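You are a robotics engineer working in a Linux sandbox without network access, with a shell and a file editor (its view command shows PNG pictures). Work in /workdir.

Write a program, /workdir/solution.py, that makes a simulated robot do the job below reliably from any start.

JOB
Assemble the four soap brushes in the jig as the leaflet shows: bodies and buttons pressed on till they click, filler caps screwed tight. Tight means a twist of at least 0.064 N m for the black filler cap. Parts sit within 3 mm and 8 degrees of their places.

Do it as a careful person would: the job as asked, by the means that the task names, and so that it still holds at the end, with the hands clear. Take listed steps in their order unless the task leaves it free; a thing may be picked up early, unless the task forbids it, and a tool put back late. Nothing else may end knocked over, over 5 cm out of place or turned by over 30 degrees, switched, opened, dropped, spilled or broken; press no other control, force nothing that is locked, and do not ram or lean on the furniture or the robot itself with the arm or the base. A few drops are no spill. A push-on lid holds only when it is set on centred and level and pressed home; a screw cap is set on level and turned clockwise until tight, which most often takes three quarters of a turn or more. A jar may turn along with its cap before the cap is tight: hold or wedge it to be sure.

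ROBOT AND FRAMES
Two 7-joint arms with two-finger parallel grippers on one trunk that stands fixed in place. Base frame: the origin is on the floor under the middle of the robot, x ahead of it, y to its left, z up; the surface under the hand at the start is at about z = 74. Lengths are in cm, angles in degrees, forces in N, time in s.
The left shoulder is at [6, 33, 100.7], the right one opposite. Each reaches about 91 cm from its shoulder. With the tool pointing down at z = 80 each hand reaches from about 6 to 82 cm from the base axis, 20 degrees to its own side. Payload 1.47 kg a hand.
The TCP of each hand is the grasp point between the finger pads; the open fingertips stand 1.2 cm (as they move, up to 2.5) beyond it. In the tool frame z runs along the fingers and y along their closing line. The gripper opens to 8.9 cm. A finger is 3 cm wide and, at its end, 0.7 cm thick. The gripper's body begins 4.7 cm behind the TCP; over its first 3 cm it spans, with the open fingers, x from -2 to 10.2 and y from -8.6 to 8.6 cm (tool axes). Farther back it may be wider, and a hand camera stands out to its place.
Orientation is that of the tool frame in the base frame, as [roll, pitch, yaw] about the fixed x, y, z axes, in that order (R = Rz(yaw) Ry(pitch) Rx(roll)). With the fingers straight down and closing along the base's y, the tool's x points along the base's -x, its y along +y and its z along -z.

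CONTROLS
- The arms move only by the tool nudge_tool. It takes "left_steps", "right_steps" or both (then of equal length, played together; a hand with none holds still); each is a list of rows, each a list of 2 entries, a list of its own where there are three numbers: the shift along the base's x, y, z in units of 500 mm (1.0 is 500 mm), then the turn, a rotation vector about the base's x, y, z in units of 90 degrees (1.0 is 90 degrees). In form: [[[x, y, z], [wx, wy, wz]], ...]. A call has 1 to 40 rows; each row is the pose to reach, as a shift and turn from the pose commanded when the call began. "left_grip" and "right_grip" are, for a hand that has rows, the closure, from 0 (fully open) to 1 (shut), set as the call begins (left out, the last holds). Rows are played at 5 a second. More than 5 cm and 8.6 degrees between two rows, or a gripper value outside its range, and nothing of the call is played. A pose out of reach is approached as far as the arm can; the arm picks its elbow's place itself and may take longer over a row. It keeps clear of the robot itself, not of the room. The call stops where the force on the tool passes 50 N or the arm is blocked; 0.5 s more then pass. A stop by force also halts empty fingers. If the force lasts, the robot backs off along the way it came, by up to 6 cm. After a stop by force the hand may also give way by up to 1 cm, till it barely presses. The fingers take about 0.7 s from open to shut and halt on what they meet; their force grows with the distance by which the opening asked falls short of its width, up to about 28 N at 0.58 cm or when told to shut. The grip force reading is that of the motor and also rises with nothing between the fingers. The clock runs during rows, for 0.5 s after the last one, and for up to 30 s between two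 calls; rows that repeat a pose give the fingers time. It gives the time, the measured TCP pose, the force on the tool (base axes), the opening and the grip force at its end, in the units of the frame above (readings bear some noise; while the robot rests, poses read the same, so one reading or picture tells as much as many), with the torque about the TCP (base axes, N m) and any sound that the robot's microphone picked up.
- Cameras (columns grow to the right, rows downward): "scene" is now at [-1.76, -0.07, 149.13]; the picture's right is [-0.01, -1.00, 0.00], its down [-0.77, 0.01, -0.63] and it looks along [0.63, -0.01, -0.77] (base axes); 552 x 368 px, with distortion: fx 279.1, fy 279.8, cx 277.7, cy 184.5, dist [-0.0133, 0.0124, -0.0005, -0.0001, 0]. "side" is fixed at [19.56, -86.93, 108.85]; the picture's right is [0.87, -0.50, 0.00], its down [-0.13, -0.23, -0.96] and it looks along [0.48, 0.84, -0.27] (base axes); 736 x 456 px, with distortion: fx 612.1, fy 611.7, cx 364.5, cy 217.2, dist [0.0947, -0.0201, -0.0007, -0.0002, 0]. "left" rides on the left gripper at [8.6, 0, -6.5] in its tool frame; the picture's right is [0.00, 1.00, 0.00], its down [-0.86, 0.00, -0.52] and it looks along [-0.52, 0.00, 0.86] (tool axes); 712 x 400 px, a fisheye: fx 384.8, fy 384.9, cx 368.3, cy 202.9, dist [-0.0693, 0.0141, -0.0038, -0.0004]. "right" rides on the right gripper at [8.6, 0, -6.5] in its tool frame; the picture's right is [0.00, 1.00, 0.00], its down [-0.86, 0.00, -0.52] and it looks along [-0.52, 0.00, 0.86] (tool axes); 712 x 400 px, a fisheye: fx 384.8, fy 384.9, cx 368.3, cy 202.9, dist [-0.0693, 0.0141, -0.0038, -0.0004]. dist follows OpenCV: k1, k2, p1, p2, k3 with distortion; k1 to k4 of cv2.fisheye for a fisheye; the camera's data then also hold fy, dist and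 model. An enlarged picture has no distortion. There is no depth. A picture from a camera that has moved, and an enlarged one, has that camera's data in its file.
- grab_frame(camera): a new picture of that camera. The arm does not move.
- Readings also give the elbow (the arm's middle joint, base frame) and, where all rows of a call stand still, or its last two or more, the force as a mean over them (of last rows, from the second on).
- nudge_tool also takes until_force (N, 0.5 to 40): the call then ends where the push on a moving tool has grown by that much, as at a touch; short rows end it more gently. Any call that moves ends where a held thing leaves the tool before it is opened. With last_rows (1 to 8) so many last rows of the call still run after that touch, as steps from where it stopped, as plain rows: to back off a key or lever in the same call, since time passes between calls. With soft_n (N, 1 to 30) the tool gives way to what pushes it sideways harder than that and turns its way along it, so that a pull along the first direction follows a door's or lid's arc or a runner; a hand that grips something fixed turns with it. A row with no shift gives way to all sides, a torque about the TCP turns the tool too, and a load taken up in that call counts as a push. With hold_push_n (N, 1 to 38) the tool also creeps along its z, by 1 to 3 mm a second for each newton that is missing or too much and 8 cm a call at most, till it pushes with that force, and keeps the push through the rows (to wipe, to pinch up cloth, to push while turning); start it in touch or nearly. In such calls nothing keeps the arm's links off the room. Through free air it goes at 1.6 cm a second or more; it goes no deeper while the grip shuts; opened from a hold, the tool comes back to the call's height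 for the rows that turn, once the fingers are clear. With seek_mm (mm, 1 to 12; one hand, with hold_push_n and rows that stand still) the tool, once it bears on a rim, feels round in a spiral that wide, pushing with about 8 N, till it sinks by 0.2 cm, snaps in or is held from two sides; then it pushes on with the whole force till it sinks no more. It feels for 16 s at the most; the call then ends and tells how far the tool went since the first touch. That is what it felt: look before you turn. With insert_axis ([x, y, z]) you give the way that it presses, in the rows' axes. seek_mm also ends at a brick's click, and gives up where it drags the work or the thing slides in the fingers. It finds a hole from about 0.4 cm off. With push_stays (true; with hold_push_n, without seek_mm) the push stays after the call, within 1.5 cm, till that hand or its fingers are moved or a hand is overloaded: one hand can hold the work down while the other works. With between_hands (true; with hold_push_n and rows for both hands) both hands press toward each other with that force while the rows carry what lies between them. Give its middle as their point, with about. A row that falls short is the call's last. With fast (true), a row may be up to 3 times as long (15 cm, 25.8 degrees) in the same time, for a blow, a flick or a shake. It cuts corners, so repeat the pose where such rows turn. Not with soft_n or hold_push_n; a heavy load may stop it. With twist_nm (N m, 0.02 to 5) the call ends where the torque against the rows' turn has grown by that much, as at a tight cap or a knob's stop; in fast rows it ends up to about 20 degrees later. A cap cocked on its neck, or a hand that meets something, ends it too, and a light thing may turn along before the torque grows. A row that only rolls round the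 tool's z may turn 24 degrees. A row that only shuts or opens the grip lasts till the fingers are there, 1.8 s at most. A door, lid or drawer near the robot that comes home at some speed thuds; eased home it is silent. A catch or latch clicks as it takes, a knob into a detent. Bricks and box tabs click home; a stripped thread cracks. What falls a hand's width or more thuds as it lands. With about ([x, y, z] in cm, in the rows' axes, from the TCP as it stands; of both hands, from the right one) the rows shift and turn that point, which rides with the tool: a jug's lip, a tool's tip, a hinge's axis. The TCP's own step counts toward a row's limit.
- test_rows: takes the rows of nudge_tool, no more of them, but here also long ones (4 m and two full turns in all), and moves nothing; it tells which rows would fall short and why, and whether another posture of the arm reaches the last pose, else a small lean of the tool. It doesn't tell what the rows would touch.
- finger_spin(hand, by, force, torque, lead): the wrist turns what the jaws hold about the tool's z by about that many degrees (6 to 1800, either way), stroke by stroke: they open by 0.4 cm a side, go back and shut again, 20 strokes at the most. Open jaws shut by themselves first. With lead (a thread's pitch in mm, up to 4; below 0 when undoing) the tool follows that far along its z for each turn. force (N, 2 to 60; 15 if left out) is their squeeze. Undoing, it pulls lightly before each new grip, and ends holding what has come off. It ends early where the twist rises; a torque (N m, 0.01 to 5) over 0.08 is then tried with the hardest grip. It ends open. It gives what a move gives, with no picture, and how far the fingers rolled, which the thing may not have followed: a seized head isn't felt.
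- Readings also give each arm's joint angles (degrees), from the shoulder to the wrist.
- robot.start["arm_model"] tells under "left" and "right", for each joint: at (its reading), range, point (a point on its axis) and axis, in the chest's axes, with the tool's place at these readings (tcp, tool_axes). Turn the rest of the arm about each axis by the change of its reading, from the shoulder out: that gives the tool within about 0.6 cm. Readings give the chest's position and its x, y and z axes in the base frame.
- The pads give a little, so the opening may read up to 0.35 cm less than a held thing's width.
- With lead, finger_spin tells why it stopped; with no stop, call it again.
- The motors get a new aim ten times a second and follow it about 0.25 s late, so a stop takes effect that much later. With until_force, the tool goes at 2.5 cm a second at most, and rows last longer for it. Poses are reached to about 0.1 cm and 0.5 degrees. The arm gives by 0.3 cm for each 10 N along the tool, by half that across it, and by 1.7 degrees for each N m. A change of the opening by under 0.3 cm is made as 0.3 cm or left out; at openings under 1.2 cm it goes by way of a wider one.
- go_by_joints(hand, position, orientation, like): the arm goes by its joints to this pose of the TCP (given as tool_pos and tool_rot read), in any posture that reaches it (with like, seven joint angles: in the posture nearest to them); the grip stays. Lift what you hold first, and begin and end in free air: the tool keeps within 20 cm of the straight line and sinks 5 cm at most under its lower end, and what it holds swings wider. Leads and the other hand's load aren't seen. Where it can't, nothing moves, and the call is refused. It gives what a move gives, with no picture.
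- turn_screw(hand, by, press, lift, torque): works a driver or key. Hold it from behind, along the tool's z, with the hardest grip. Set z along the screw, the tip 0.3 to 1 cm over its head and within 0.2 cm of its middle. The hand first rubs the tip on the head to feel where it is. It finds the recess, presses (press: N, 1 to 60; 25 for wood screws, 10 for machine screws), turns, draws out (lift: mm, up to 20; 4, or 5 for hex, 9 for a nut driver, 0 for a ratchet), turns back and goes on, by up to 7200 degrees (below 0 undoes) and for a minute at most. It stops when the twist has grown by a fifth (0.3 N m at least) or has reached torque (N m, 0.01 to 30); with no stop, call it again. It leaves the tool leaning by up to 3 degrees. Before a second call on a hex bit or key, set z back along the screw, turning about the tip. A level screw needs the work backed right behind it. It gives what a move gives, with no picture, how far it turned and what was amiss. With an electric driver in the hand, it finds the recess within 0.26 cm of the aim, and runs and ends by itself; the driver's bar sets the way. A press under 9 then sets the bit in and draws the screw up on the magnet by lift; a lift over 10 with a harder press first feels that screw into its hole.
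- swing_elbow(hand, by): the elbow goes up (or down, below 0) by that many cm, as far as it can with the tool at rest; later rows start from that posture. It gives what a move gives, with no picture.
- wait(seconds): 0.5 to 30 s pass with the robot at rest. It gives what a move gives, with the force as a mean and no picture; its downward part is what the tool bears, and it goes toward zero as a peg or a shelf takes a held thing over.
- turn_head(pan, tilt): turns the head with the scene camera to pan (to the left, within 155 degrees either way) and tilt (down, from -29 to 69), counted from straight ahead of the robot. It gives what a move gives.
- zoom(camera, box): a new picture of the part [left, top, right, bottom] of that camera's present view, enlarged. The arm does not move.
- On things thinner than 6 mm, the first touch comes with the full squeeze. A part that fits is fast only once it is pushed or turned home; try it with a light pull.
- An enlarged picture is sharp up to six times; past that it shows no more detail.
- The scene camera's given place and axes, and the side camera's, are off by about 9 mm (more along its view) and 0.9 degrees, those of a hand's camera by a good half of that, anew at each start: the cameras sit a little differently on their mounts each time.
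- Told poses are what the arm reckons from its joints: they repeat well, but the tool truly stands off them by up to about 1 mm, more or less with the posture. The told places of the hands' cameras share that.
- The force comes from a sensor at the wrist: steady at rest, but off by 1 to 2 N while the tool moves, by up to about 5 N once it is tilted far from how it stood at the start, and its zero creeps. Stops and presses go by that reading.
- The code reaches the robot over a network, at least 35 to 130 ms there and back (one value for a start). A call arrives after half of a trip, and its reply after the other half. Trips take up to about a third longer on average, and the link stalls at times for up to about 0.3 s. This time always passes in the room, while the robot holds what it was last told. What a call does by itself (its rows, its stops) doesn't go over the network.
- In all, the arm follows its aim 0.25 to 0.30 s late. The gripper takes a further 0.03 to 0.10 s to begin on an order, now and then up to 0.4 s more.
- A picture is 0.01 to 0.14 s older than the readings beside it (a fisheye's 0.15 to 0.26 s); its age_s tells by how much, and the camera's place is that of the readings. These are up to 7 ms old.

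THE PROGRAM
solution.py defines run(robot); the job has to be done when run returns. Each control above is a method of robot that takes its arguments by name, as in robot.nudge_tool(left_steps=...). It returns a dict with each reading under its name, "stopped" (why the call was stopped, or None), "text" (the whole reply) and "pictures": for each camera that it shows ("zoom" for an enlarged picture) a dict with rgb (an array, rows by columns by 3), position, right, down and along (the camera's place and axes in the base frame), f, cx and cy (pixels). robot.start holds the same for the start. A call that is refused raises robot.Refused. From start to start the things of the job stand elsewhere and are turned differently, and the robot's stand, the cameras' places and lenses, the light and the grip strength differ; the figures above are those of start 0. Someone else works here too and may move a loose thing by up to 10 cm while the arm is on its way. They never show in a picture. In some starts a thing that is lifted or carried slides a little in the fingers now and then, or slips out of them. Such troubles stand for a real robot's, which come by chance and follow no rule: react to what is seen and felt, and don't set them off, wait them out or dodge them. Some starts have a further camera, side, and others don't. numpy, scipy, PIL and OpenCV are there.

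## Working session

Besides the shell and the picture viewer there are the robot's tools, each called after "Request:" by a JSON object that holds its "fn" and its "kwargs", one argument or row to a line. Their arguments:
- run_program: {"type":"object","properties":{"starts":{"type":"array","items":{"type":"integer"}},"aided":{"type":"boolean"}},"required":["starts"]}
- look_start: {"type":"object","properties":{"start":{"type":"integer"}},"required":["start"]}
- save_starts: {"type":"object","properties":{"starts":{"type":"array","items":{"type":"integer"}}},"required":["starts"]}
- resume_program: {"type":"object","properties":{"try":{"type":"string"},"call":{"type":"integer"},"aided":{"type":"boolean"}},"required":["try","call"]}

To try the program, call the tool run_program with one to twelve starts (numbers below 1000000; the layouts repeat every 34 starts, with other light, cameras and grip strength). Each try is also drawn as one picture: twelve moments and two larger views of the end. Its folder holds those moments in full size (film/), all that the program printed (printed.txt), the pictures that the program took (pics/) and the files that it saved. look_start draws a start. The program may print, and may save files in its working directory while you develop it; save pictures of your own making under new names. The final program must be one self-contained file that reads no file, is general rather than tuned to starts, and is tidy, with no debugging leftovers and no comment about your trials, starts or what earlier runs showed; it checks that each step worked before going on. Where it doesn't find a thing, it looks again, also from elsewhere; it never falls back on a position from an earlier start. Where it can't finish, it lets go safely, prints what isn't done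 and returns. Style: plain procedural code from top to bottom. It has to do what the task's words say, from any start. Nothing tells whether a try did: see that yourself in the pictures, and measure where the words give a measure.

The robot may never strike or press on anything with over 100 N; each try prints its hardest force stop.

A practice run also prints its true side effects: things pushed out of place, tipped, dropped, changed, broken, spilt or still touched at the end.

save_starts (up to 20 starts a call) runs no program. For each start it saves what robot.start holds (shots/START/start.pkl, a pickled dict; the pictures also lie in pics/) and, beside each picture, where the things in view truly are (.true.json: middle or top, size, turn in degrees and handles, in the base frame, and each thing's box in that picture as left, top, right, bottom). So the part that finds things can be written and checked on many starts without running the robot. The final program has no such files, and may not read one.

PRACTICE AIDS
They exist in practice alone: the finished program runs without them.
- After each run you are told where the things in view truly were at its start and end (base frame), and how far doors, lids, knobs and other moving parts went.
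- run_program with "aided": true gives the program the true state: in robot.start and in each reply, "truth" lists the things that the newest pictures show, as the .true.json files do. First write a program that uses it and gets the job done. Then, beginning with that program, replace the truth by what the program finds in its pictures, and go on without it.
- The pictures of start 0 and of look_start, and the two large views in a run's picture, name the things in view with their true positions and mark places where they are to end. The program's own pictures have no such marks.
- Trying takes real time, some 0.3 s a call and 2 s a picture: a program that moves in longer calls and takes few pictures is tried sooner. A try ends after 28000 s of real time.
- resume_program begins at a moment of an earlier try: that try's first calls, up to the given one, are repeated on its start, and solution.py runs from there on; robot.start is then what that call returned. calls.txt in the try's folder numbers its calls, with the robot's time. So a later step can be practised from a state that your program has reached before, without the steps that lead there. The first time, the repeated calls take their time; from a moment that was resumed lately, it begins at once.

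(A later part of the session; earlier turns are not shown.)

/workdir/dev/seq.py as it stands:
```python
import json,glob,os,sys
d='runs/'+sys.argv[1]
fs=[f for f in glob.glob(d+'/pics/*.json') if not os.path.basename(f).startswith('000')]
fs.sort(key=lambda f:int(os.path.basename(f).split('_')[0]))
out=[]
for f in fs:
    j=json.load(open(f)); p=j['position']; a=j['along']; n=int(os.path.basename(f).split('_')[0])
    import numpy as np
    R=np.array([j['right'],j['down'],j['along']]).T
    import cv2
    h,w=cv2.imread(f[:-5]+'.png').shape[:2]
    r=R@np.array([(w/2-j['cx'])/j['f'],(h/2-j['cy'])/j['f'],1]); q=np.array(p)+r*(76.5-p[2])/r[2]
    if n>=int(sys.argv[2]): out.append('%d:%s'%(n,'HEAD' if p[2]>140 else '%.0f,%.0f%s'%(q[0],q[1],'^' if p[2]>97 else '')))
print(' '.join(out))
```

View /workdir/dev/end_030.png

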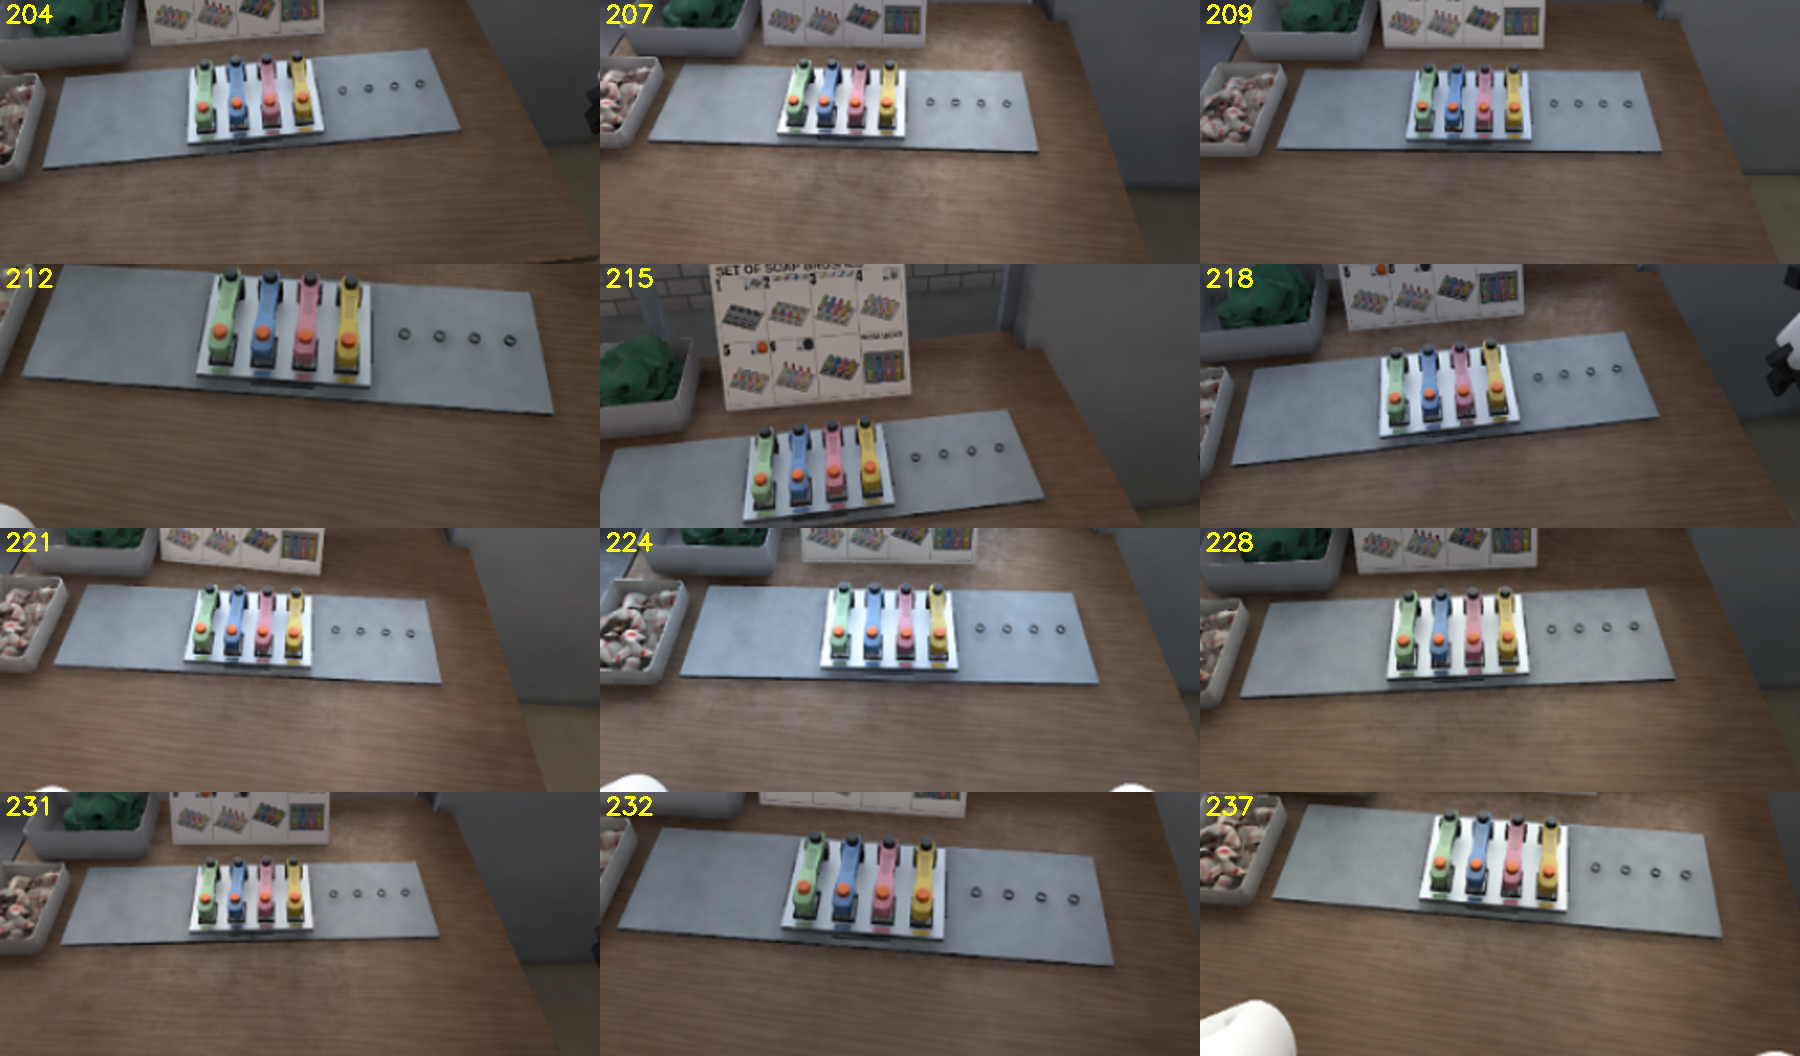

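```bash
cd /workdir && grep -n -E "\blog\(|print\(" solution.py; grep -n -i -E "ring|socket|holder|stand" solution.py | head -20; for s in 204 207 209 212 215 218 221 224 228 231 232 237; do echo "== $s"; python dev/seq.py 030_start$s 0; done
```

```text
321:    logs = np.log(image + 12)
338:        tint, level = tint_of(image) @ label_tints(), np.log(image.mean(-1) + 12)
745:        logs = np.log(blur(view["image"], max(0.012 * magnification(view, point), 0.8)) + 20)
996:    logs = np.log(blur(from_above(take("scene", grid.reshape(-1, 3)), grid), 1.5) + 12)
1954:        print("Nothing is done: the jig and its labels were not found.")
1963:            print(f"Not done: the {state['colours'][station]} brush, from its {kind} on.")
90:    """How far the fingertips stand beyond the TCP at an opening."""
158:    bearing0, bearing1 = (heading(pose[:3, 3] - SHOULDER[hand]) for pose in (start, end))
159:    yaw0 = bearing0 + wrist + wrap(yaw0 - bearing0 - wrist)
160:    yaw1 = bearing1 + wrap(yaw1 - bearing1)
196:    side, bearing = (1 if hand == "right" else -1), heading(pose[:3, 3] - SHOULDER[hand])
197:    like = [side * bearing, 0, 0, 120, 0, 70, side * wrap(bearing - lean_and_yaw(pose)[1])]
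425:HOLDERS = [disc_corners(0.95, (MAT_Z, MAT_Z + 0.45), 6.5, -19.4 - 5.8 * index) for index in range(4)]
450:    """Heights above the floor of the table with convex blocks standing on it."""
480:              for block in [MAT, PLATE] + FENCES + POCKETS + CRADLES + HOLDERS + BINS + leaflet_blocks()]
485:    return [cv2.dilate(heights, cv2.getStructuringElement(cv2.MORPH_ELLIPSE, (size, size))) for size in (3, 9, 17)]
584:    bearing = heading(point - SHOULDER[hand])
585:    poses = np.array([eye_pose(point, bearing + yaw, tilt, distance, above) for yaw in range(-75, 76, 15)
859:    """The ways in which a part most often stands or lies."""
888:    ring = cv2.dilate(area, np.ones((17, 17))) - cv2.dilate(area, np.ones((3, 3)))
889:    return np.array([area.sum(), np.sum(mask * area), np.sum(mask * ring)]) * cell ** 2
1049:    """A part that is thought to stand upright with its middle over a place."""
1134:    dark *= 1 - 0.4 * hidden([carried(bench, block) for block in HOLDERS], 1)
1185:    """Brings the list of loose parts up to date with the head's pictures."""
1254:    """Whether something else of a part stands in the way of fingers that grip this width of it."""
1550:    """Stands a body that is held upside down on end in the air, and lets the other hand take it from its top."""
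== 204
9:HEAD 10:HEAD 14:52,3^ 16:56,1^ 19:60,2 21:51,2 24:54,7 26:58,4^ 33:50,-3^ 35:57,-1^ 38:61,-2 40:52,-2 43:54,-8 45:58,-5^ 49:HEAD 50:HEAD 51:HEAD 52:HEAD 56:69,36^ 59:66,35^ 62:58,30^ 64:56,29^ 67:68,23^ 69:65,22^ 72:68,17^ 74:65,16^ 80:52,-16 83:50,-15 86:80,-18 88:79,-19 91:59,-19 93:57,-18 96:55,-20 98:53,-19 100:68,-21 103:67,-20 105:65,-21 107:63,-21 110:47,-23 112:45,-22 114:75,-25 117:74,-25 119:65,-30 121:64,-29 124:57,-32 126:56,-31 128:75,-33 131:73,-33 133:47,-34 135:46,-32 138:53,-39 140:52,-37 142:79,-44 144:78,-44 147:60,-46 149:59,-44 151:71,-46 153:70,-44 156:79,-19 162:55,4 179:61,4 182:74,-25 188:54,-9 204:61,-10 206:74,-33 213:54,11 228:61,10 230:78,-44 237:55,-3 251:61,-3 254:HEAD 255:HEAD 259:65,18 265:59,4 285:64,2 287:65,24 294:59,-9 316:64,-11 335:59,30 352:45,0^ 354:41,2^ 356:45,1^ 358:41,2^ 364:43,3 370:60,7 391:64,10 413:65,36 419:59,-2 439:64,-5 457:HEAD 458:HEAD 462:53,-38 468:59,8 484:59,9 505:52,-16 511:59,2 529:59,2 548:67,-20 554:59,-5 576:59,-4 593:47,-33 600:59,-10 619:59,-10 638:HEAD 639:HEAD 643:71,-47 649:56,8 673:59,9 692:65,-30 698:56,1 718:59,2 721:65,-22 727:56,-5 745:59,-4 747:55,-21 753:56,-10 772:59,-10 775:HEAD 776:HEAD 779:58,-21 785:68,8 863:70,10 868:57,-33 874:69,0 935:71,3 937:47,-23 943:69,-7 1008:70,-4 1010:59,-46 1027:50,-19 1029:48,-18 1031:50,-18 1033:48,-18 1035:49,-19 1052:50,-19 1054:48,-18 1056:50,-19 1058:48,-18 1060:50,-19 1066:69,-12 1128:71,-10
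== 207
9:HEAD 10:HEAD 14:54,18^ 16:60,17^ 19:64,18 21:55,18 24:59,23 26:63,20^ 33:55,12^ 35:60,12^ 38:65,12 40:56,12 43:58,7 45:58,5^ 49:HEAD 50:HEAD 51:HEAD 52:HEAD 56:72,52^ 59:69,52^ 62:72,46^ 64:70,45^ 67:72,40^ 69:71,40^ 72:72,34^ 74:71,34^ 77:51,1 79:51,2 82:58,-0 84:58,0 87:58,-4 89:58,-3 92:87,-4 94:86,-5 100:69,-5 103:68,-6 105:63,-6 107:63,-7 110:54,-7 112:54,-9 114:70,-12 117:69,-13 119:60,-13 121:59,-14 124:77,-16 126:78,-16 128:85,-22 130:86,-22 133:69,-26 135:68,-26 137:57,-27 139:56,-29 142:78,-29 144:77,-29 146:71,-31 148:69,-33 154:60,43 156:59,43 159:60,42 161:60,36 163:60,36 166:60,36 168:59,48 170:59,48 173:60,47 178:55,-7 180:55,-8 183:54,-6 188:60,29 190:60,29 193:60,29 195:59,53 197:59,53 199:60,53 202:59,45 204:59,46 206:60,45 208:60,38 210:59,39 213:60,38 218:88,-5 225:62,17 240:66,17 243:77,-16 249:67,5 265:66,11 267:85,-22 273:61,4 289:66,4 291:76,-29 297:62,24 313:66,24 316:HEAD 317:HEAD 320:75,-13 322:74,-13 328:70,34 334:63,21 356:68,18 372:70,40 379:64,8 398:68,5 416:70,46 422:64,28 446:68,25 462:70,52 469:64,15 489:68,12 509:HEAD 510:HEAD 513:51,1 519:62,26 535:62,26 553:58,-0 559:63,20 578:62,19 599:68,-26 605:65,9 624:65,10 649:74,-13 655:65,2 674:64,3 698:HEAD 699:HEAD 702:59,-13 708:59,26 729:63,26 747:68,-5 753:60,20 772:63,19 774:69,-12 781:61,13 804:64,12 824:57,-28 831:61,1 851:64,3 854:HEAD 855:HEAD 858:55,-8 864:72,21 926:74,25 928:63,-6 934:72,16 1000:74,19 1002:58,-4 1009:73,10 1097:75,12 1103:70,-32 1109:76,2 1217:77,4
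== 209
9:HEAD 10:HEAD 14:51,9^ 16:55,7^ 19:60,8 21:51,8 24:54,13 26:58,10^ 33:50,2^ 35:56,3^ 38:60,2 40:50,2 43:53,-4 45:56,-1^ 49:HEAD 50:HEAD 51:HEAD 52:HEAD 56:60,46^ 58:59,44^ 61:68,36^ 63:67,34^ 66:68,30^ 68:67,28^ 71:69,23^ 73:67,22^ 80:49,-12 82:48,-12 85:63,-12 87:63,-12 90:76,-13 92:76,-13 95:55,-15 97:55,-15 99:66,-18 102:65,-18 104:73,-20 106:73,-20 109:49,-21 111:48,-20 113:62,-22 116:62,-22 118:68,-23 120:68,-23 123:73,-26 125:73,-26 127:68,-26 130:68,-26 132:62,-27 134:62,-26 137:62,-31 139:62,-31 141:77,-33 143:76,-33 146:47,-37 148:46,-36 150:65,-39 152:65,-38 155:76,-13 161:54,8 176:60,8 178:73,-20 185:52,-5 200:60,-5 202:73,-26 209:54,15 224:60,15 226:77,-33 232:53,2 247:60,2 250:HEAD 251:HEAD 255:65,24 261:59,11 283:63,8 285:65,30 292:58,-2 314:63,-5 331:65,36 343:HEAD 344:HEAD 347:67,29^ 349:65,30^ 352:63,29 355:HEAD 356:HEAD 359:70,34^ 361:70,34^ 363:68,34 370:58,18 392:63,14 411:62,45 419:67,3 440:66,1 444:HEAD 445:HEAD 449:65,-39 455:59,12 470:59,13 494:65,-18 501:58,6 518:58,7 537:67,-23 543:58,-1 561:57,-0 580:68,-26 586:59,-7 604:58,-7 625:HEAD 626:HEAD 629:63,-13 635:55,16 655:58,15 672:49,-21 678:55,5 698:58,7 714:62,-27 720:55,-2 743:58,-0 758:47,-37 764:55,-8 784:58,-7 799:HEAD 800:HEAD 803:55,-15 809:68,13 870:70,15 872:50,-14 878:68,6 943:69,9 948:63,-22 954:69,-3 1017:70,1 1019:63,-32 1025:69,-10 1089:69,-6
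== 212
9:HEAD 10:HEAD 14:41,9^ 16:46,7^ 19:51,8 21:42,8 24:45,13 26:49,10^ 33:40,2^ 35:47,3^ 38:51,2 40:41,2 43:43,-4 45:47,-1^ 49:HEAD 50:HEAD 51:HEAD 52:HEAD 56:59,42^ 59:57,40^ 62:57,35^ 64:55,33^ 67:59,29^ 69:57,28^ 72:59,23^ 74:56,21^ 81:73,-7 83:73,-8 86:60,-11 88:59,-12 91:42,-12 93:42,-14 96:29,-13 98:29,-15 100:39,-15 103:37,-14 105:46,-16 107:45,-15 110:57,-18 112:57,-19 114:64,-21 117:64,-21 119:50,-22 121:49,-22 124:38,-22 126:37,-20 128:64,-27 131:63,-27 133:43,-30 135:42,-28 138:39,-33 140:37,-35 142:72,-34 144:70,-35 147:47,-35 149:47,-33 151:43,-37 153:42,-38 156:73,-8 162:51,2 180:51,7 183:64,-21 189:43,-6 204:51,-6 206:64,-27 213:43,14 228:51,14 230:70,-33 236:43,1 254:51,1 257:HEAD 258:HEAD 262:55,23 268:49,10 287:54,7 289:59,29 301:HEAD 302:HEAD 305:59,28^ 307:57,26^ 310:59,29 316:52,-1 330:56,-6 343:54,35 350:49,17 368:54,14 384:55,41 390:49,4 409:54,1 412:HEAD 413:HEAD 416:58,-12 423:49,15 439:48,15 459:56,-18 465:50,5 482:49,5 501:42,-37 507:49,-1 526:49,-1 542:42,-29 549:49,-8 567:49,-7 586:HEAD 587:HEAD 590:46,-17 596:47,10 620:49,12 639:39,-15 645:47,3 666:49,6 668:38,-22 674:46,-2 691:49,-0 694:39,-34 700:45,-9 720:48,-7 737:HEAD 738:HEAD 742:49,-22 748:58,13 810:60,15 815:47,-35 821:60,4 890:60,7 892:29,-13 898:60,-4 964:60,-0 966:41,-13 987:39,-7 989:39,-9 991:40,-7 993:38,-6 999:39,-7 1016:39,-7 1018:37,-6 1020:40,-6 1022:39,-8 1024:40,-6 1030:60,-10 1093:59,-7
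== 215
9:HEAD 10:HEAD 14:50,6^ 16:55,6^ 19:60,7 21:51,7 24:54,12 26:58,9^ 33:50,2^ 35:56,3^ 38:60,2 40:51,2 43:53,-3 45:57,-1^ 49:HEAD 50:HEAD 51:HEAD 52:HEAD 56:69,42^ 59:67,43^ 62:69,35^ 64:67,34^ 67:69,29^ 69:67,28^ 72:69,22^ 74:66,21^ 81:81,-6 83:81,-6 86:45,-11 88:43,-11 91:63,-13 93:62,-13 96:56,-15 98:55,-15 100:42,-16 103:41,-16 105:77,-20 107:76,-20 110:60,-20 112:59,-20 114:66,-22 117:65,-22 119:60,-26 121:59,-25 124:75,-26 126:75,-26 128:64,-28 130:63,-28 133:59,-30 135:59,-29 137:81,-34 139:80,-34 142:44,-34 144:43,-33 146:71,-37 148:70,-36 151:53,-37 153:52,-36 155:81,-6 162:57,8 177:61,8 179:76,-20 186:61,-13 202:61,-6 204:75,-26 210:60,8 225:61,14 228:80,-34 234:55,2 249:61,2 252:HEAD 253:HEAD 256:65,23 263:59,10 286:64,7 306:65,29 312:59,-3 335:64,-6 337:65,35 344:59,17 364:64,14 381:65,41 388:59,4 408:64,1 428:HEAD 429:HEAD 432:63,-28 439:60,13 458:59,13 482:65,-22 488:59,6 508:58,7 529:58,-30 535:59,-0 553:58,0 572:44,-34 578:59,-7 593:58,-7 612:HEAD 613:HEAD 616:63,-13 622:57,11 645:59,13 668:53,-37 674:55,5 695:58,7 714:60,-26 720:55,-1 739:58,0 754:42,-16 761:55,-8 778:58,-6 781:HEAD 782:HEAD 785:56,-17 791:68,12 856:69,15 858:45,-14 865:68,6 927:70,8 932:71,-37 939:69,-3 1001:70,1 1003:60,-20 1009:69,-10 1071:70,-6
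== 218
9:HEAD 10:HEAD 14:46,4^ 16:51,2^ 19:56,3 21:46,3 24:50,8 26:54,5^ 33:45,-3^ 35:51,-3^ 38:55,-4 40:46,-4 43:48,-9 45:52,-7^ 49:HEAD 50:HEAD 51:HEAD 52:HEAD 56:64,37^ 58:63,34^ 61:64,30^ 63:62,33^ 66:64,24^ 68:63,26^ 71:64,17^ 73:63,19^ 80:78,-10 82:78,-10 85:43,-17 87:42,-18 90:54,-19 92:54,-20 94:59,-20 97:58,-21 99:54,-24 101:54,-25 104:64,-24 106:63,-25 108:69,-26 111:68,-26 113:43,-28 116:42,-27 118:51,-31 120:51,-32 123:76,-34 125:75,-34 127:45,-35 130:44,-35 132:50,-36 134:49,-37 137:51,-40 139:50,-40 141:41,-40 143:40,-41 146:76,-42 148:74,-41 150:66,-47 152:65,-48 158:78,-9 165:52,3 179:56,3 185:69,-26 192:48,-11 209:55,-11 211:76,-34 214:HEAD 215:HEAD 218:76,-34 221:75,-34 223:75,-34 226:81,-34 228:80,-34 230:81,-34 236:57,3 253:57,9 255:74,-41 262:50,-4 276:56,-4 280:HEAD 281:HEAD 284:60,19 290:54,6 311:59,3 327:60,25 333:54,-7 354:59,-11 374:60,31 380:54,13 401:59,9 416:60,37 423:54,-1 444:59,-4 447:HEAD 448:HEAD 452:64,-24 458:55,6 476:54,7 495:49,-37 501:54,0 520:54,1 537:45,-35 544:54,-6 562:54,-6 578:40,-40 585:54,-13 602:54,-12 620:HEAD 621:HEAD 625:59,-20 631:52,4 648:54,7 650:66,-47 657:51,-1 674:54,1 676:54,-19 682:51,-8 704:54,-6 720:55,-24 726:51,-14 743:54,-12 746:HEAD 747:HEAD 750:43,-19 756:63,8 821:65,11 826:51,-32 832:65,-2 899:65,1 901:51,-40 907:65,-9 968:65,-6 971:44,-29 977:64,-15 1041:64,-11
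== 221
9:HEAD 10:HEAD 14:45,14^ 16:51,12^ 19:55,13 21:46,13 24:49,18 26:54,15^ 33:45,7^ 35:51,7^ 38:55,6 40:46,6 43:48,0 45:52,3^ 49:HEAD 50:HEAD 51:HEAD 52:HEAD 56:64,48^ 59:61,49^ 62:64,42^ 64:61,43^ 67:64,35^ 69:62,37^ 72:64,29^ 74:62,31^ 77:76,-4 79:76,-4 86:44,-7 88:43,-10 91:34,-10 93:34,-13 95:51,-12 98:51,-13 100:65,-13 102:64,-14 105:60,-15 107:59,-16 109:55,-19 112:54,-20 114:60,-20 116:60,-21 119:50,-20 121:50,-22 123:76,-22 125:75,-22 128:69,-22 130:68,-23 133:41,-23 135:40,-25 137:57,-33 139:56,-34 142:73,-34 144:72,-35 146:66,-36 148:65,-37 151:51,-31 153:50,-32 155:76,-5 162:57,9 178:57,13 180:69,-22 187:49,5 202:56,6 204:76,-22 211:57,-5 226:57,-0 230:71,-35 236:50,18 254:56,19 257:HEAD 258:HEAD 262:60,29 268:54,17 287:59,13 289:60,35 301:HEAD 302:HEAD 305:62,35^ 307:60,37^ 310:59,35 316:54,3 338:59,-0 357:60,41 363:54,23 382:59,20 384:60,47 390:54,10 411:59,6 429:HEAD 430:HEAD 434:64,-13 440:55,21 457:54,20 478:60,-20 485:55,10 502:55,10 521:55,-33 527:55,3 543:55,4 563:41,-23 569:55,-3 590:54,-2 609:HEAD 610:HEAD 613:60,-15 619:51,21 640:54,20 660:44,-7 667:53,8 685:55,10 687:50,-20 693:62,-2 716:60,2 722:65,-36 740:45,-10 742:44,-12 744:45,-10 746:44,-12 751:41,-11 757:55,0 776:57,-1^ 779:HEAD 780:HEAD 783:52,-12 789:63,18 854:65,21 856:55,-20 862:64,12 924:66,14 929:51,-31 935:66,2 999:66,5 1001:34,-10 1007:66,-5 1071:66,-2
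== 224
9:HEAD 10:HEAD 14:40,4^ 16:45,1^ 19:50,2 21:41,2 24:44,7 26:48,4^ 33:40,-3^ 36:47,-1^ 38:50,-3 41:41,-2 43:43,-8 46:47,-6^ 50:HEAD 51:HEAD 52:HEAD 53:HEAD 57:58,36^ 59:57,35^ 62:58,30^ 64:56,29^ 67:58,24^ 69:56,23^ 72:58,17^ 74:56,17^ 81:50,-17 83:50,-18 86:68,-19 88:68,-19 91:37,-19 93:37,-20 96:59,-21 98:59,-22 100:46,-21 103:45,-23 105:64,-25 107:64,-26 110:45,-25 112:44,-27 114:71,-28 117:71,-29 119:49,-30 121:48,-31 124:54,-31 126:53,-31 128:46,-34 130:46,-35 133:41,-35 135:41,-37 138:34,-37 140:33,-38 142:66,-40 144:66,-40 147:62,-44 149:61,-43 151:57,-46 153:56,-44 156:68,-19 162:51,-6 178:51,2 181:64,-26 187:42,-10 202:50,-10 204:70,-28 211:51,4 227:51,9 229:66,-41 235:42,-3 252:50,-3 255:HEAD 256:HEAD 260:55,18 263:HEAD 264:HEAD 267:58,17^ 269:56,17^ 272:58,19^ 275:61,15^ 277:59,15^ 279:58,16 285:50,5 306:54,2 324:55,24 330:49,-8 354:54,-11 372:55,30 378:49,12 397:54,9 412:55,36 424:HEAD 425:HEAD 428:57,17^ 430:54,16^ 433:54,18 439:49,-1 459:54,-4 478:HEAD 479:HEAD 482:61,-44 489:49,7 505:48,7 522:59,-21 533:HEAD 534:HEAD 537:59,-21 539:59,-22 541:59,-21 547:50,0 564:48,0 581:45,-34 588:49,-5 602:48,-5 618:41,-35 624:49,-12 642:48,-12 658:HEAD 659:HEAD 662:54,-31 669:46,5 688:49,7 690:48,-30 696:46,-2 713:49,1 715:45,-21 721:45,-14 740:48,-10 757:56,-45 774:38,-7 776:39,-9 778:39,-7 780:38,-7 787:38,-8 805:39,-7 807:39,-9 809:39,-7 811:37,-7 813:39,-7 820:45,-13 838:48,-12 841:HEAD 842:HEAD 845:50,-17 851:59,5 914:60,9 916:37,-19 922:59,-2 985:59,2 987:34,-37 994:59,-8 1057:59,-5 1059:44,-25 1065:61,-17 1125:58,-13
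== 228
9:HEAD 10:HEAD 14:45,6^ 16:51,7^ 19:55,8 21:46,8 24:49,13 26:53,10^ 33:45,2^ 35:51,3^ 38:55,2 40:46,2 43:48,-3 45:51,-1^ 49:HEAD 50:HEAD 51:HEAD 52:HEAD 56:64,36^ 59:62,37^ 62:75,29^ 64:72,30^ 67:64,30^ 69:62,31^ 72:64,23^ 74:62,24^ 81:77,-7 83:77,-7 86:59,-11 88:58,-12 91:38,-15 93:38,-17 96:59,-16 98:58,-16 101:63,-19 103:63,-19 105:69,-20 108:68,-20 110:57,-20 113:56,-20 115:44,-21 117:44,-22 120:59,-26 122:58,-26 124:70,-29 127:69,-29 129:51,-30 131:51,-30 134:76,-37 136:75,-37 138:57,-38 140:56,-37 143:52,-42 145:51,-41 147:48,-14 149:47,-14 152:51,-34 154:50,-35 156:77,-7 163:50,8 178:55,8 180:68,-21 187:47,-5 202:55,-5 204:69,-29 210:47,15 228:55,15 231:75,-37 237:49,2 252:55,2 255:HEAD 256:HEAD 259:55,-37 262:54,-37 267:60,24 274:54,12 296:59,9 298:60,30 304:54,-1 325:59,-5 344:74,26 361:39,3^ 363:37,2^ 365:39,3^ 367:38,2^ 370:39,5 376:53,6 396:58,2 413:60,36 419:54,19 438:59,15 441:HEAD 442:HEAD 445:55,-37 447:54,-37 450:55,-37 456:54,12 472:53,12 493:62,-19 499:54,5 516:53,5 534:50,-30 540:53,-1 561:53,-0 578:58,-12 585:54,-7 601:52,-7 620:HEAD 621:HEAD 625:58,-26 631:50,10 652:53,12 672:52,-42 678:50,3 697:53,6 715:56,-21 721:50,-2 740:53,-0 757:44,-21 763:50,-8 782:53,-7 798:HEAD 799:HEAD 802:59,-17 808:63,13 873:65,16 875:38,-17 881:62,6 947:65,9 952:50,-34 958:64,-3 1022:64,0 1024:50,-15 1031:64,-10 1092:64,-6
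== 231
9:HEAD 10:HEAD 14:55,11^ 16:60,6^ 19:65,7 21:56,7 24:59,12 26:63,9^ 33:55,2^ 35:62,3^ 38:65,2 40:56,2 43:58,-4 45:62,-2^ 49:HEAD 50:HEAD 51:HEAD 52:HEAD 56:70,44^ 59:69,44^ 62:73,35^ 64:71,34^ 67:73,29^ 69:71,28^ 72:65,21^ 74:62,21^ 77:86,1 79:87,1 86:51,-9 88:50,-10 91:57,-14 93:56,-15 96:74,-15 98:73,-16 100:49,-16 103:49,-17 105:64,-21 107:64,-22 110:79,-21 112:79,-21 114:68,-22 117:68,-23 119:63,-27 121:63,-27 124:69,-27 126:68,-28 128:81,-27 130:81,-27 133:53,-29 135:52,-30 137:66,-34 139:66,-34 142:78,-35 144:78,-35 146:64,-39 148:63,-40 151:68,-42 153:67,-43 155:87,1 177:53,3 179:52,4 181:53,4 183:52,4 186:54,4 192:58,7 207:65,7 212:79,-21 219:59,-6 233:66,-6 236:81,-27 242:60,14 258:66,14 260:78,-35 266:58,0 282:66,1 285:HEAD 286:HEAD 290:62,22 296:64,10 317:69,7 337:70,29 343:65,-4 363:69,-6 365:70,35 371:64,16 392:69,13 411:68,44 417:64,3 439:69,0 455:HEAD 456:HEAD 460:50,-10 466:63,15 486:62,14 509:73,-15 515:65,6 531:64,6 557:53,-29 563:64,-1 585:63,-1 604:66,-33 610:64,-8 627:63,-8 646:HEAD 647:HEAD 650:56,-15 657:59,15 677:62,14 696:64,-21 703:61,5 726:64,6 751:69,-27 757:61,-2 780:64,-1 799:62,-41 805:61,-9 827:64,-7 846:HEAD 847:HEAD 850:49,-17 856:74,12 917:75,14 919:68,-23 925:75,6 1056:77,7^ 1061:68,-42 1068:76,-2 1154:76,0 1156:63,-27 1162:75,-8 1265:76,-6
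== 232
9:HEAD 10:HEAD 14:46,12^ 16:51,12^ 19:56,13 21:47,13 24:50,18 26:54,15^ 33:45,7^ 35:51,8^ 38:55,7 40:46,7 43:48,2 45:52,4^ 49:HEAD 50:HEAD 51:HEAD 52:HEAD 56:59,48^ 59:57,50^ 62:64,41^ 64:63,39^ 67:64,35^ 69:62,32^ 72:64,28^ 74:62,26^ 81:52,-6 83:52,-7 86:45,-8 88:45,-9 91:56,-8 93:56,-9 96:37,-8 98:37,-10 101:77,-9 103:77,-10 105:61,-11 108:60,-12 110:52,-13 112:52,-14 115:43,-15 117:42,-17 119:67,-20 122:67,-21 124:53,-21 126:53,-22 129:41,-24 131:40,-25 133:50,-31 135:49,-32 138:70,-32 140:69,-32 142:56,-36 145:55,-37 147:61,-36 149:60,-38 152:78,-16 154:78,-16 157:77,-10 169:HEAD 170:HEAD 173:53,12 175:53,13 178:52,12 181:50,10 183:49,9 185:49,10 192:49,13 207:56,13 213:67,-21 219:49,19 234:56,19 236:77,-16 252:44,-2 255:44,-4 257:44,-2 259:44,-3 265:44,-5 271:56,3 287:56,-1 292:70,-32 299:48,6 316:56,6 319:HEAD 320:HEAD 324:60,29 330:54,16 350:59,13 366:60,35 372:54,3 394:59,-0 412:60,41 418:54,23 437:59,20 454:61,47 461:62,9 480:60,6 484:HEAD 485:HEAD 488:52,-7 495:54,20 513:54,20 530:60,-12 537:55,14 553:54,13 574:49,-31 580:55,4 599:54,4 618:41,-24 624:54,-2 643:54,-2 663:HEAD 664:HEAD 667:52,-15 673:51,21 693:54,20 712:61,-37 718:52,8 743:54,11 758:45,-7 764:52,1 787:54,4 803:43,-15 809:51,-4 830:54,-2 848:HEAD 849:HEAD 852:57,-10 858:64,18 921:65,20 923:53,-23 929:64,12 991:66,14 996:56,-37 1003:65,3 1065:65,5 1067:38,-8 1073:65,-5 1138:65,-2
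== 237
9:HEAD 10:HEAD 14:41,8^ 16:46,7^ 19:50,8 21:41,8 24:44,13 26:48,10^ 33:40,2^ 35:46,3^ 38:49,2 40:40,2 43:42,-3 45:46,-1^ 49:HEAD 50:HEAD 51:HEAD 52:HEAD 56:56,44^ 59:55,43^ 62:58,36^ 64:57,34^ 67:58,29^ 69:56,28^ 72:58,23^ 74:56,21^ 80:66,-13 83:66,-14 86:46,-14 88:45,-15 91:53,-14 93:52,-14 95:29,-15 98:28,-15 100:43,-15 102:43,-17 105:63,-20 107:63,-21 110:53,-20 112:52,-20 114:47,-21 117:48,-22 119:58,-23 121:57,-23 124:66,-26 126:66,-26 128:45,-28 131:45,-29 133:54,-29 135:54,-29 138:38,-32 140:37,-31 142:67,-34 144:66,-35 147:53,-36 149:53,-36 151:59,-38 153:58,-37 156:66,-14 162:42,9 177:50,8 179:63,-20 186:42,-5 201:50,-5 203:66,-26 210:50,5 225:50,13 227:67,-34 233:42,2 251:50,2 255:HEAD 256:HEAD 259:55,24 265:49,11 284:54,8 286:55,29 293:49,-2 313:54,-6 315:55,36 321:49,17 341:53,14 343:58,43 351:57,4 371:56,2 376:HEAD 377:HEAD 380:52,-36 386:48,12 403:47,12 423:57,-22 429:49,5 446:47,5 466:53,-29 472:48,-0 489:47,-0 508:44,-28 515:48,-7 529:47,-7 546:HEAD 547:HEAD 551:53,-16 557:45,16 573:48,15 579:53,-20 585:45,3 606:48,5 608:43,-16 615:44,-2 636:48,-0 638:38,-32 644:44,-9 665:47,-7 679:HEAD 680:HEAD 683:47,-16 690:58,14 754:60,17 759:47,-21 765:59,3 833:59,7 835:59,-40 842:58,-5 907:58,0 909:30,-15 915:58,-11 978:58,-7
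```

```bash
cd /workdir && grep -n -A22 -E "^def (lose|search|survey|screw_on|set_down)\(" solution.py | head -190
```

```text
1184:def survey():
1185-    """Brings the list of loose parts up to date with the head's pictures."""
1186-    park()
1187-    sightings, state["leads"] = [], []
1188-    for xs, ys in (((-32, 36), (-56, 4)), ((-32, 28), (-4, 46))):
1189-        view = take("scene", carried(state["bench"], box_corners(xs, ys, (FLOOR_Z, 1))))
1190-        sightings += spot_parts(view, xs, ys)
1191-    for part in state["parts"]:
1192-        if not part["placed"] and not near_any(part, sightings):
1193-            part.update(measured=False, score=2.0)
1194-    examine(sightings)
1195-
1196-
1197-def loose(kind, colour):
1198-    return [part for part in state["parts"]
1199-            if (part["kind"], part["colour"]) == (kind, colour) and part["measured"] and not part["placed"]]
1200-
1201-
1202:def search(kind, colour):
1203-    """Looks for a missing part: with the head, where it was lost, at unexplained things, in the jig, everywhere."""
1204-    survey()
1205-    places = [middle_of(lost) for lost in alike({"kind": kind, "colour": colour}, state["lost"])[::-1]]
1206-    places += state["leads"][:6] + [carried(state["bench"], [x, y, 0]) for y in (-10, 0, 10) for x in (0, 11)]
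1207-    for index, place in enumerate(places):
1208-        guess = new_part(kind, colour, place)
1209-        fresh = all(np.linalg.norm(place[:2] - other[:2]) > 2.5 for other in places[:index])
1210-        if fresh and not loose(kind, colour) and locate(guess, 6):
1211-            state["parts"].append(guess)
1212-    for y in (-28, -46, -10, 8, 26, 40):
1213-        for x in (10, -8, -26):
1214-            place = carried(state["bench"], [x, y, MAT_Z])
1215-            view = None if loose(kind, colour) else look(looking_hand(place, 32), place, 15, 32)
1216-            if view:
1217-                examine(spot_parts(view, (x - 11, x + 11), (y - 11, y + 11)))
1218-
1219-
1220-# ---------------------------------------------------------------- choosing how to hold a part
1221-# A hold is a pose of the tool in a part's frame. A grip names the point that is held, the hand's
1222-# spin and roll about the part, the width there, and how much worse than the best grip it is.
1223-
1224-GRIPS = {
--
1454:def lose(plan):
1455-    """Goes after a part that has left the fingers."""
1456-    hand, part = plan["hand"], plan["part"]
1457-    place = carried(tool_pose(hand) @ part["grasp"], MIDDLE[part["kind"]])
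1458-    part.update(new_part(part["kind"], part["colour"], place))
1459-    let_go(hand, plan["opening"])
1460-    find_again(part)
1461-
1462-
1463-def grip(plan):
1464-    """Shuts the fingers on a part, after checking from just above that it is still there. Returns if it is held."""
1465-    hand, part = plan["hand"], plan["part"]
1466-    if travel(hand, lifted(plan["pick"], HOVER), width=plan["opening"] + 1, settle=2):
1467-        part["failed"].append((hand, plan["pick"]))
1468-        return False
1469-    model = model_of(part["kind"], part["colour"])
1470-    view = picture_of(hand, (model, part["pose"]))
1471-    pose, share = fit_near(view, model, part["pose"], (0.5, 0.5, 0), (0.15, 0.3, 0.02, 0.3, 0.3, 2),
1472-                           level_axes(plan["pick"]))
1473-    if share < 0.5:
1474-        before = middle_of(part)
1475-        find_again(part)
1476-        if np.linalg.norm(middle_of(part) - before) < 0.3:
--
1575:def set_down(plan):
1576-    """Puts the held part on a free place of the table and measures how it has come to lie."""
1577-    hand, part = plan["hand"], plan["part"]
1578-    goal, cost = resting_place(hand, part, inverse(part["grasp"]), plan["width"], plan["seat costs"])
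1579-    if not (np.isfinite(cost) and carry(plan, shifted(goal, HOVER * UP))):
1580-        goal = plan["pick"]
1581-        carry(plan, shifted(goal, HOVER * UP))
1582-    if not holding(plan):
1583-        return lose(plan)
1584-    tare(hand)
1585-    descend(hand, shifted(goal, 0.6 * UP))
1586-    push(hand, 3, goal[2, 3] - 0.4)
1587-    part.update(pose=tool_pose(hand) @ part["grasp"], relays=part["relays"] + 1, failed=[])
1588-    let_go(hand, plan["width"] + (FINGER_GAP if abs(goal[2, 1]) > 0.3 else 2.5))
1589-    find_again(part, 3)
1590-
1591-
1592-# ---------------------------------------------------------------- freeing a part that no grip fits
1593-
1594-LANE_PITCH, LANE_END = 6.6, -2.2
1595-
1596-
1597-def strokes_for(part):
--
1855:def screw_on(plan, station):
1856-    """Screws the held cap on, stroke by stroke. Returns whether it is tight; if it isn't, it is undone.
1857-
1858-    The twist that it takes to run the cap down its thread doesn't count toward its tightness.
1859-    """
1860-    top = carried(tool_pose(plan["hand"]), plan["part"]["grasp"][:3, 3]) + sunk(station) * UP
1861-    swing, careful, twists = 0.0, 0, []
1862-    for _ in range(120):
1863-        turned, twists = state["turned"][station], twists + [twist_on(plan)]
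1864-        running = np.clip(np.median(twists[:20]), 0, 0.1) if turned < THREAD + 30 else 0
1865-        tight = holding(plan) and twists[-1] >= TIGHT + running
1866-        if tight or not holding(plan) or turned > 1.5 * THREAD:
1867-            break
1868-        if swing > STROKE - 4:
1869-            regrip(plan, -swing, top - sunk(station) * UP)
1870-            swing = 0.0
1871-        elif careful or abs(turned - THREAD) < 27:
1872-            swing, careful = swing + turn_cap(plan, station, 2.5), max(careful - 1, 0)
1873-        else:
1874-            swing += turn_cap(plan, station, min(STROKE / 2, STROKE - swing), twist_nm=0.06)
1875-            careful = 9 if state["reply"]["stopped"] else 0
1876-    if tight and state["turned"][station] > 0.85 * THREAD:
1877-        return True
```

```bash
cd /workdir && sed -n 1795,1895p solution.py; grep -n -E "^(THREAD|TIGHT|STROKE)|THREAD, |TIGHT," solution.py; sed -n 1463,1500p solution.py; sed -n 860,1000p runs/030_start231/calls.txt | awk '{printf "%s:%s:%s  ", $1,$2,substr($4,1,5)} END{print ""}'
```

```text
    return False


def turned_about(pose, centre, angle):
    return pose_of(centre, turn("z", angle)) @ pose_of(-centre) @ pose


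def twist_on(plan):
    """The torque with which the held cap resists being turned clockwise, in N m."""
    force, torque = load_on(plan["hand"])
    lever = tool_pose(plan["hand"])[:3, :3] @ plan["part"]["grasp"][:3, 3] / 100
    return (torque - np.cross(lever, force))[2]


def swing_round(plan, angle, shift, **options):
    """Turns the hand clockwise about the cap's axis while shifting it. Returns how far it turned."""
    hand, start = plan["hand"], state["aim"][plan["hand"]]
    centre, before = carried(start, plan["part"]["grasp"][:3, 3]), lean_and_yaw(tool_pose(hand))[1]
    play(hand, [shifted(turned_about(start, centre, -angle * share), shift * share)
                for share in np.linspace(0, 1, int(abs(angle) / 6.5) + 2)[1:]], **options)
    return wrap(before - lean_and_yaw(tool_pose(hand))[1])


def turn_cap(plan, station, angle, **options):
    """Turns the held cap along its thread: clockwise with a light push, else without. Returns how far it turned."""
    felt = load_on(plan["hand"])[0]
    rise = np.clip((felt[2] - 3) / 40, -0.2 if angle > 0 else 0, 0.1) - PITCH * angle / 360
    angle = swing_round(plan, angle, np.array([*(0.01 * felt[:2]), rise]), loaded=True, **options)
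    state["turned"][station] += angle
    return angle


def sunk(station):
    """How far a station's cap has gone down its thread."""
    return PITCH * np.clip(state["turned"][station], 0, THREAD) / 360


def regrip(plan, angle, centre):
    """Opens the fingers, turns them clockwise round the cap and shuts them on it where it should now be."""
    hand = plan["hand"]
    unload(hand)
    set_width(hand, plan["width"] + FINGER_GAP)
    swing_round(plan, angle, centre - carried(state["aim"][hand], plan["part"]["grasp"][:3, 3]))
    tare(hand)
    set_width(hand, 0)


def unscrew(plan, station, swing):
    """Turns the held cap back till it is off its thread. The swing is how far the hand is into its stroke."""
    state["turned"][station] = min(state["turned"][station], THREAD) + 150
    for _ in range(40):
        if not holding(plan) or state["turned"][station] <= 0:
            break
        if swing < 4:
            regrip(plan, STROKE - swing, carried(tool_pose(plan["hand"]), plan["part"]["grasp"][:3, 3]))
            swing = STROKE
        else:
            swing += turn_cap(plan, station, -min(STROKE / 2, swing))


def screw_on(plan, station):
    """Screws the held cap on, stroke by stroke. Returns whether it is tight; if it isn't, it is undone.

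    The twist that it takes to run the cap down its thread doesn't count toward its tightness.
    """
    top = carried(tool_pose(plan["hand"]), plan["part"]["grasp"][:3, 3]) + sunk(station) * UP
    swing, careful, twists = 0.0, 0, []
    for _ in range(120):
        turned, twists = state["turned"][station], twists + [twist_on(plan)]
        running = np.clip(np.median(twists[:20]), 0, 0.1) if turned < THREAD + 30 else 0
        tight = holding(plan) and twists[-1] >= TIGHT + running
        if tight or not holding(plan) or turned > 1.5 * THREAD:
            break
        if swing > STROKE - 4:
            regrip(plan, -swing, top - sunk(station) * UP)
            swing = 0.0
        elif careful or abs(turned - THREAD) < 27:
            swing, careful = swing + turn_cap(plan, station, 2.5), max(careful - 1, 0)
        else:
            swing += turn_cap(plan, station, min(STROKE / 2, STROKE - swing), twist_nm=0.06)
            careful = 9 if state["reply"]["stopped"] else 0
    if tight and state["turned"][station] > 0.85 * THREAD:
        return True
    unscrew(plan, station, swing)
    return False


# ---------------------------------------------------------------- the job

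def bring(plan, station):
    """Takes a part to its seat, or to a resting place on the way. Returns whether it is then fast on its seat."""
    hand, part, kind = plan["hand"], plan["part"], plan["part"]["kind"]
    started = on_thread(part, station)
    if started:
        spin = seat_options(hand, part, part["pose"], plan["hold"][None], np.array([plan["width"]]))[0][0]
        plan["pick"] = part["pose"] @ spin @ plan["hold"]
    if not grip(plan):
        return False
    if started:
        seat = pose_of([*part["pose"][:2, 3], seat_of(hand, kind, station)[2, 3]])
        state["turned"][station] = state["turned"][station] if state["turned"][station] > 0 else THREAD
1245:STROKE = 96
1669:TIGHT = 0.15
def grip(plan):
    """Shuts the fingers on a part, after checking from just above that it is still there. Returns if it is held."""
    hand, part = plan["hand"], plan["part"]
    if travel(hand, lifted(plan["pick"], HOVER), width=plan["opening"] + 1, settle=2):
        part["failed"].append((hand, plan["pick"]))
        return False
    model = model_of(part["kind"], part["colour"])
    view = picture_of(hand, (model, part["pose"]))
    pose, share = fit_near(view, model, part["pose"], (0.5, 0.5, 0), (0.15, 0.3, 0.02, 0.3, 0.3, 2),
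                           level_axes(plan["pick"]))
    if share < 0.5:
        before = middle_of(part)
        find_again(part)
        if np.linalg.norm(middle_of(part) - before) < 0.3:
            part["failed"].append((hand, plan["pick"]))
        return False
    goal = pose @ inverse(part["pose"]) @ plan["pick"]
    part["failed"].append((hand, goal))
    move(hand, lifted(goal, HOVER - 0.5), width=plan["opening"], settle=1)
    tare(hand)
    blocked = descend(hand, goal, 6)
    if blocked and tool_pose(hand)[2, 3] > goal[2, 3] + 0.1:
        part["touches"].append(tool_pose(hand))
    else:
        grasp = inverse(tool_pose(hand)) @ goal @ inverse(plan["hold"])
        part["grasp"] = shifted(grasp, [0, -carried(grasp, plan["point"])[1], 0])
        set_width(hand, 0)
        if holding(plan):
            return True
    let_go(hand, plan["opening"])
    find_again(part, 1.7)
    return False


def carry(plan, goal):
    """Takes the held part to a pose of the tool. Returns whether it got there."""
    for _ in range(2):
        stopped = holding(plan) and travel(plan["hand"], goal, load=plan["part"], settle=2)
860:1219.9:nudge  861:1219.9:zoom  862:1226.7:nudge  863:1226.7:zoom  864:1227.8:nudge  865:1231.0:nudge  866:1232.1:nudge  867:1233.1:nudge  868:1237.4:nudge  869:1237.4:zoom  870:1239.2:nudge  871:1241.8:nudge  872:1242.6:nudge  873:1243.4:nudge  874:1244.2:nudge  875:1245.0:nudge  876:1245.8:nudge  877:1246.5:nudge  878:1247.3:nudge  879:1248.1:nudge  880:1250.3:nudge  881:1252.9:nudge  882:1253.7:nudge  883:1254.6:nudge  884:1258.2:nudge  885:1259.2:nudge  886:1261.2:nudge  887:1262.0:nudge  888:1262.7:nudge  889:1263.5:nudge  890:1264.3:nudge  891:1265.1:nudge  892:1265.9:nudge  893:1266.7:nudge  894:1267.5:nudge  895:1268.2:nudge  896:1269.1:nudge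  897:1269.9:nudge  898:1270.7:nudge  899:1271.5:nudge  900:1272.2:nudge  901:1273.0:nudge  902:1273.8:nudge  903:1274.6:nudge  904:1275.4:nudge  905:1276.2:nudge  906:1277.8:nudge  907:1278.5:nudge  908:1279.5:nudge  909:1283.1:nudge  910:1284.1:nudge  911:1286.7:nudge  912:1287.6:nudge  913:1288.4:nudge  914:1289.2:nudge  915:1290.1:nudge  916:1290.9:nudge  917:1291.7:nudge  918:1292.5:nudge  919:1293.2:nudge  920:1294.0:nudge  921:1294.8:nudge  922:1296.2:nudge  923:1297.0:nudge  924:1297.9:nudge  925:1301.5:nudge  926:1302.5:nudge  927:1303.4:nudge  928:1305.0:nudge  929:1305.8:nudge  930:1306.6:nudge  931:1307.3:nudge  932:1308.1:nudge  933:1308.9:nudge  934:1309.7:nudge  935:1310.5:nudge  936:1311.3:nudge  937:1313.8:nudge  938:1315.6:nudge  939:1316.4:nudge  940:1318.2:nudge  941:1322.5:nudge  942:1323.5:nudge  943:1326.9:nudge  944:1329.6:nudge  945:1330.4:nudge  946:1331.3:nudge  947:1334.9:nudge  948:1335.9:nudge  949:1338.8:nudge  950:1339.6:nudge  951:1340.5:nudge  952:1341.3:nudge  953:1342.0:nudge  954:1342.8:nudge  955:1343.6:nudge  956:1344.4:nudge  957:1345.2:nudge  958:1346.0:nudge  959:1346.9:nudge  960:1347.6:nudge  961:1348.4:nudge  962:1349.2:nudge  963:1350.0:nudge  964:1350.8:nudge  965:1351.6:nudge  966:1352.3:nudge  967:1353.1:nudge  968:1353.9:nudge  969:1354.9:nudge  970:1355.7:nudge  971:1356.8:nudge  972:1360.4:nudge  973:1362.1:nudge  974:1364.5:nudge  975:1365.4:nudge  976:1366.2:nudge  977:1367.0:nudge  978:1367.7:nudge  979:1368.5:nudge  980:1369.5:nudge  981:1370.3:nudge  982:1371.1:nudge  983:1371.8:nudge  984:1372.6:nudge  985:1374.0:nudge  986:1374.8:nudge  987:1376.2:nudge  988:1379.8:nudge  989:1380.9:nudge  990:1383.1:nudge  991:1383.9:nudge  992:1384.7:nudge  993:1385.5:nudge  994:1386.3:nudge  995:1387.1:nudge  996:1388.1:nudge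  997:1390.1:nudge  998:1390.1:zoom  999:1395.1:nudge  1000:1397.8:go_by  
```

```bash
cd /workdir && cat > dev/m030.py <<'EOF'
import cv2,numpy as np,glob,sys
def tile(s,n):
    f=glob.glob('runs/030_start%d/pics/%03d_*.png'%(s,n))[0]
    im=cv2.imread(f);h,w=im.shape[:2];k=min(300/w,220/h)
    im=cv2.resize(im,(int(w*k),int(h*k)),interpolation=cv2.INTER_AREA)
    t=np.zeros((220,300,3),np.uint8);t[:im.shape[0],:im.shape[1]]=im
    cv2.putText(t,'%d:%d'%(s,n),(3,16),0,.55,(0,255,255),2);return t
rows=[[(209,n) for n in (331,344,347,356,359,363)],
[(212,n) for n in (289,302,305,310,316,330)],
[(218,211),(218,214),(218,218),(218,226),(221,289),(221,305)],
[(224,n) for n in (260,264,267,412,425,428)],
[(224,522),(224,533),(224,537),(232,157),(232,169),(232,173)],
[(231,n) for n in (917,925,1056,1154,1162,1265)],
[(207,n) for n in (926,1000,1009,1097,1109,1217)]]
cv2.imwrite('dev/m030.png',np.vstack([np.hstack([tile(*a) for a in r]) for r in rows]))
EOF
python dev/m030.py
```

```text
(no output)
```

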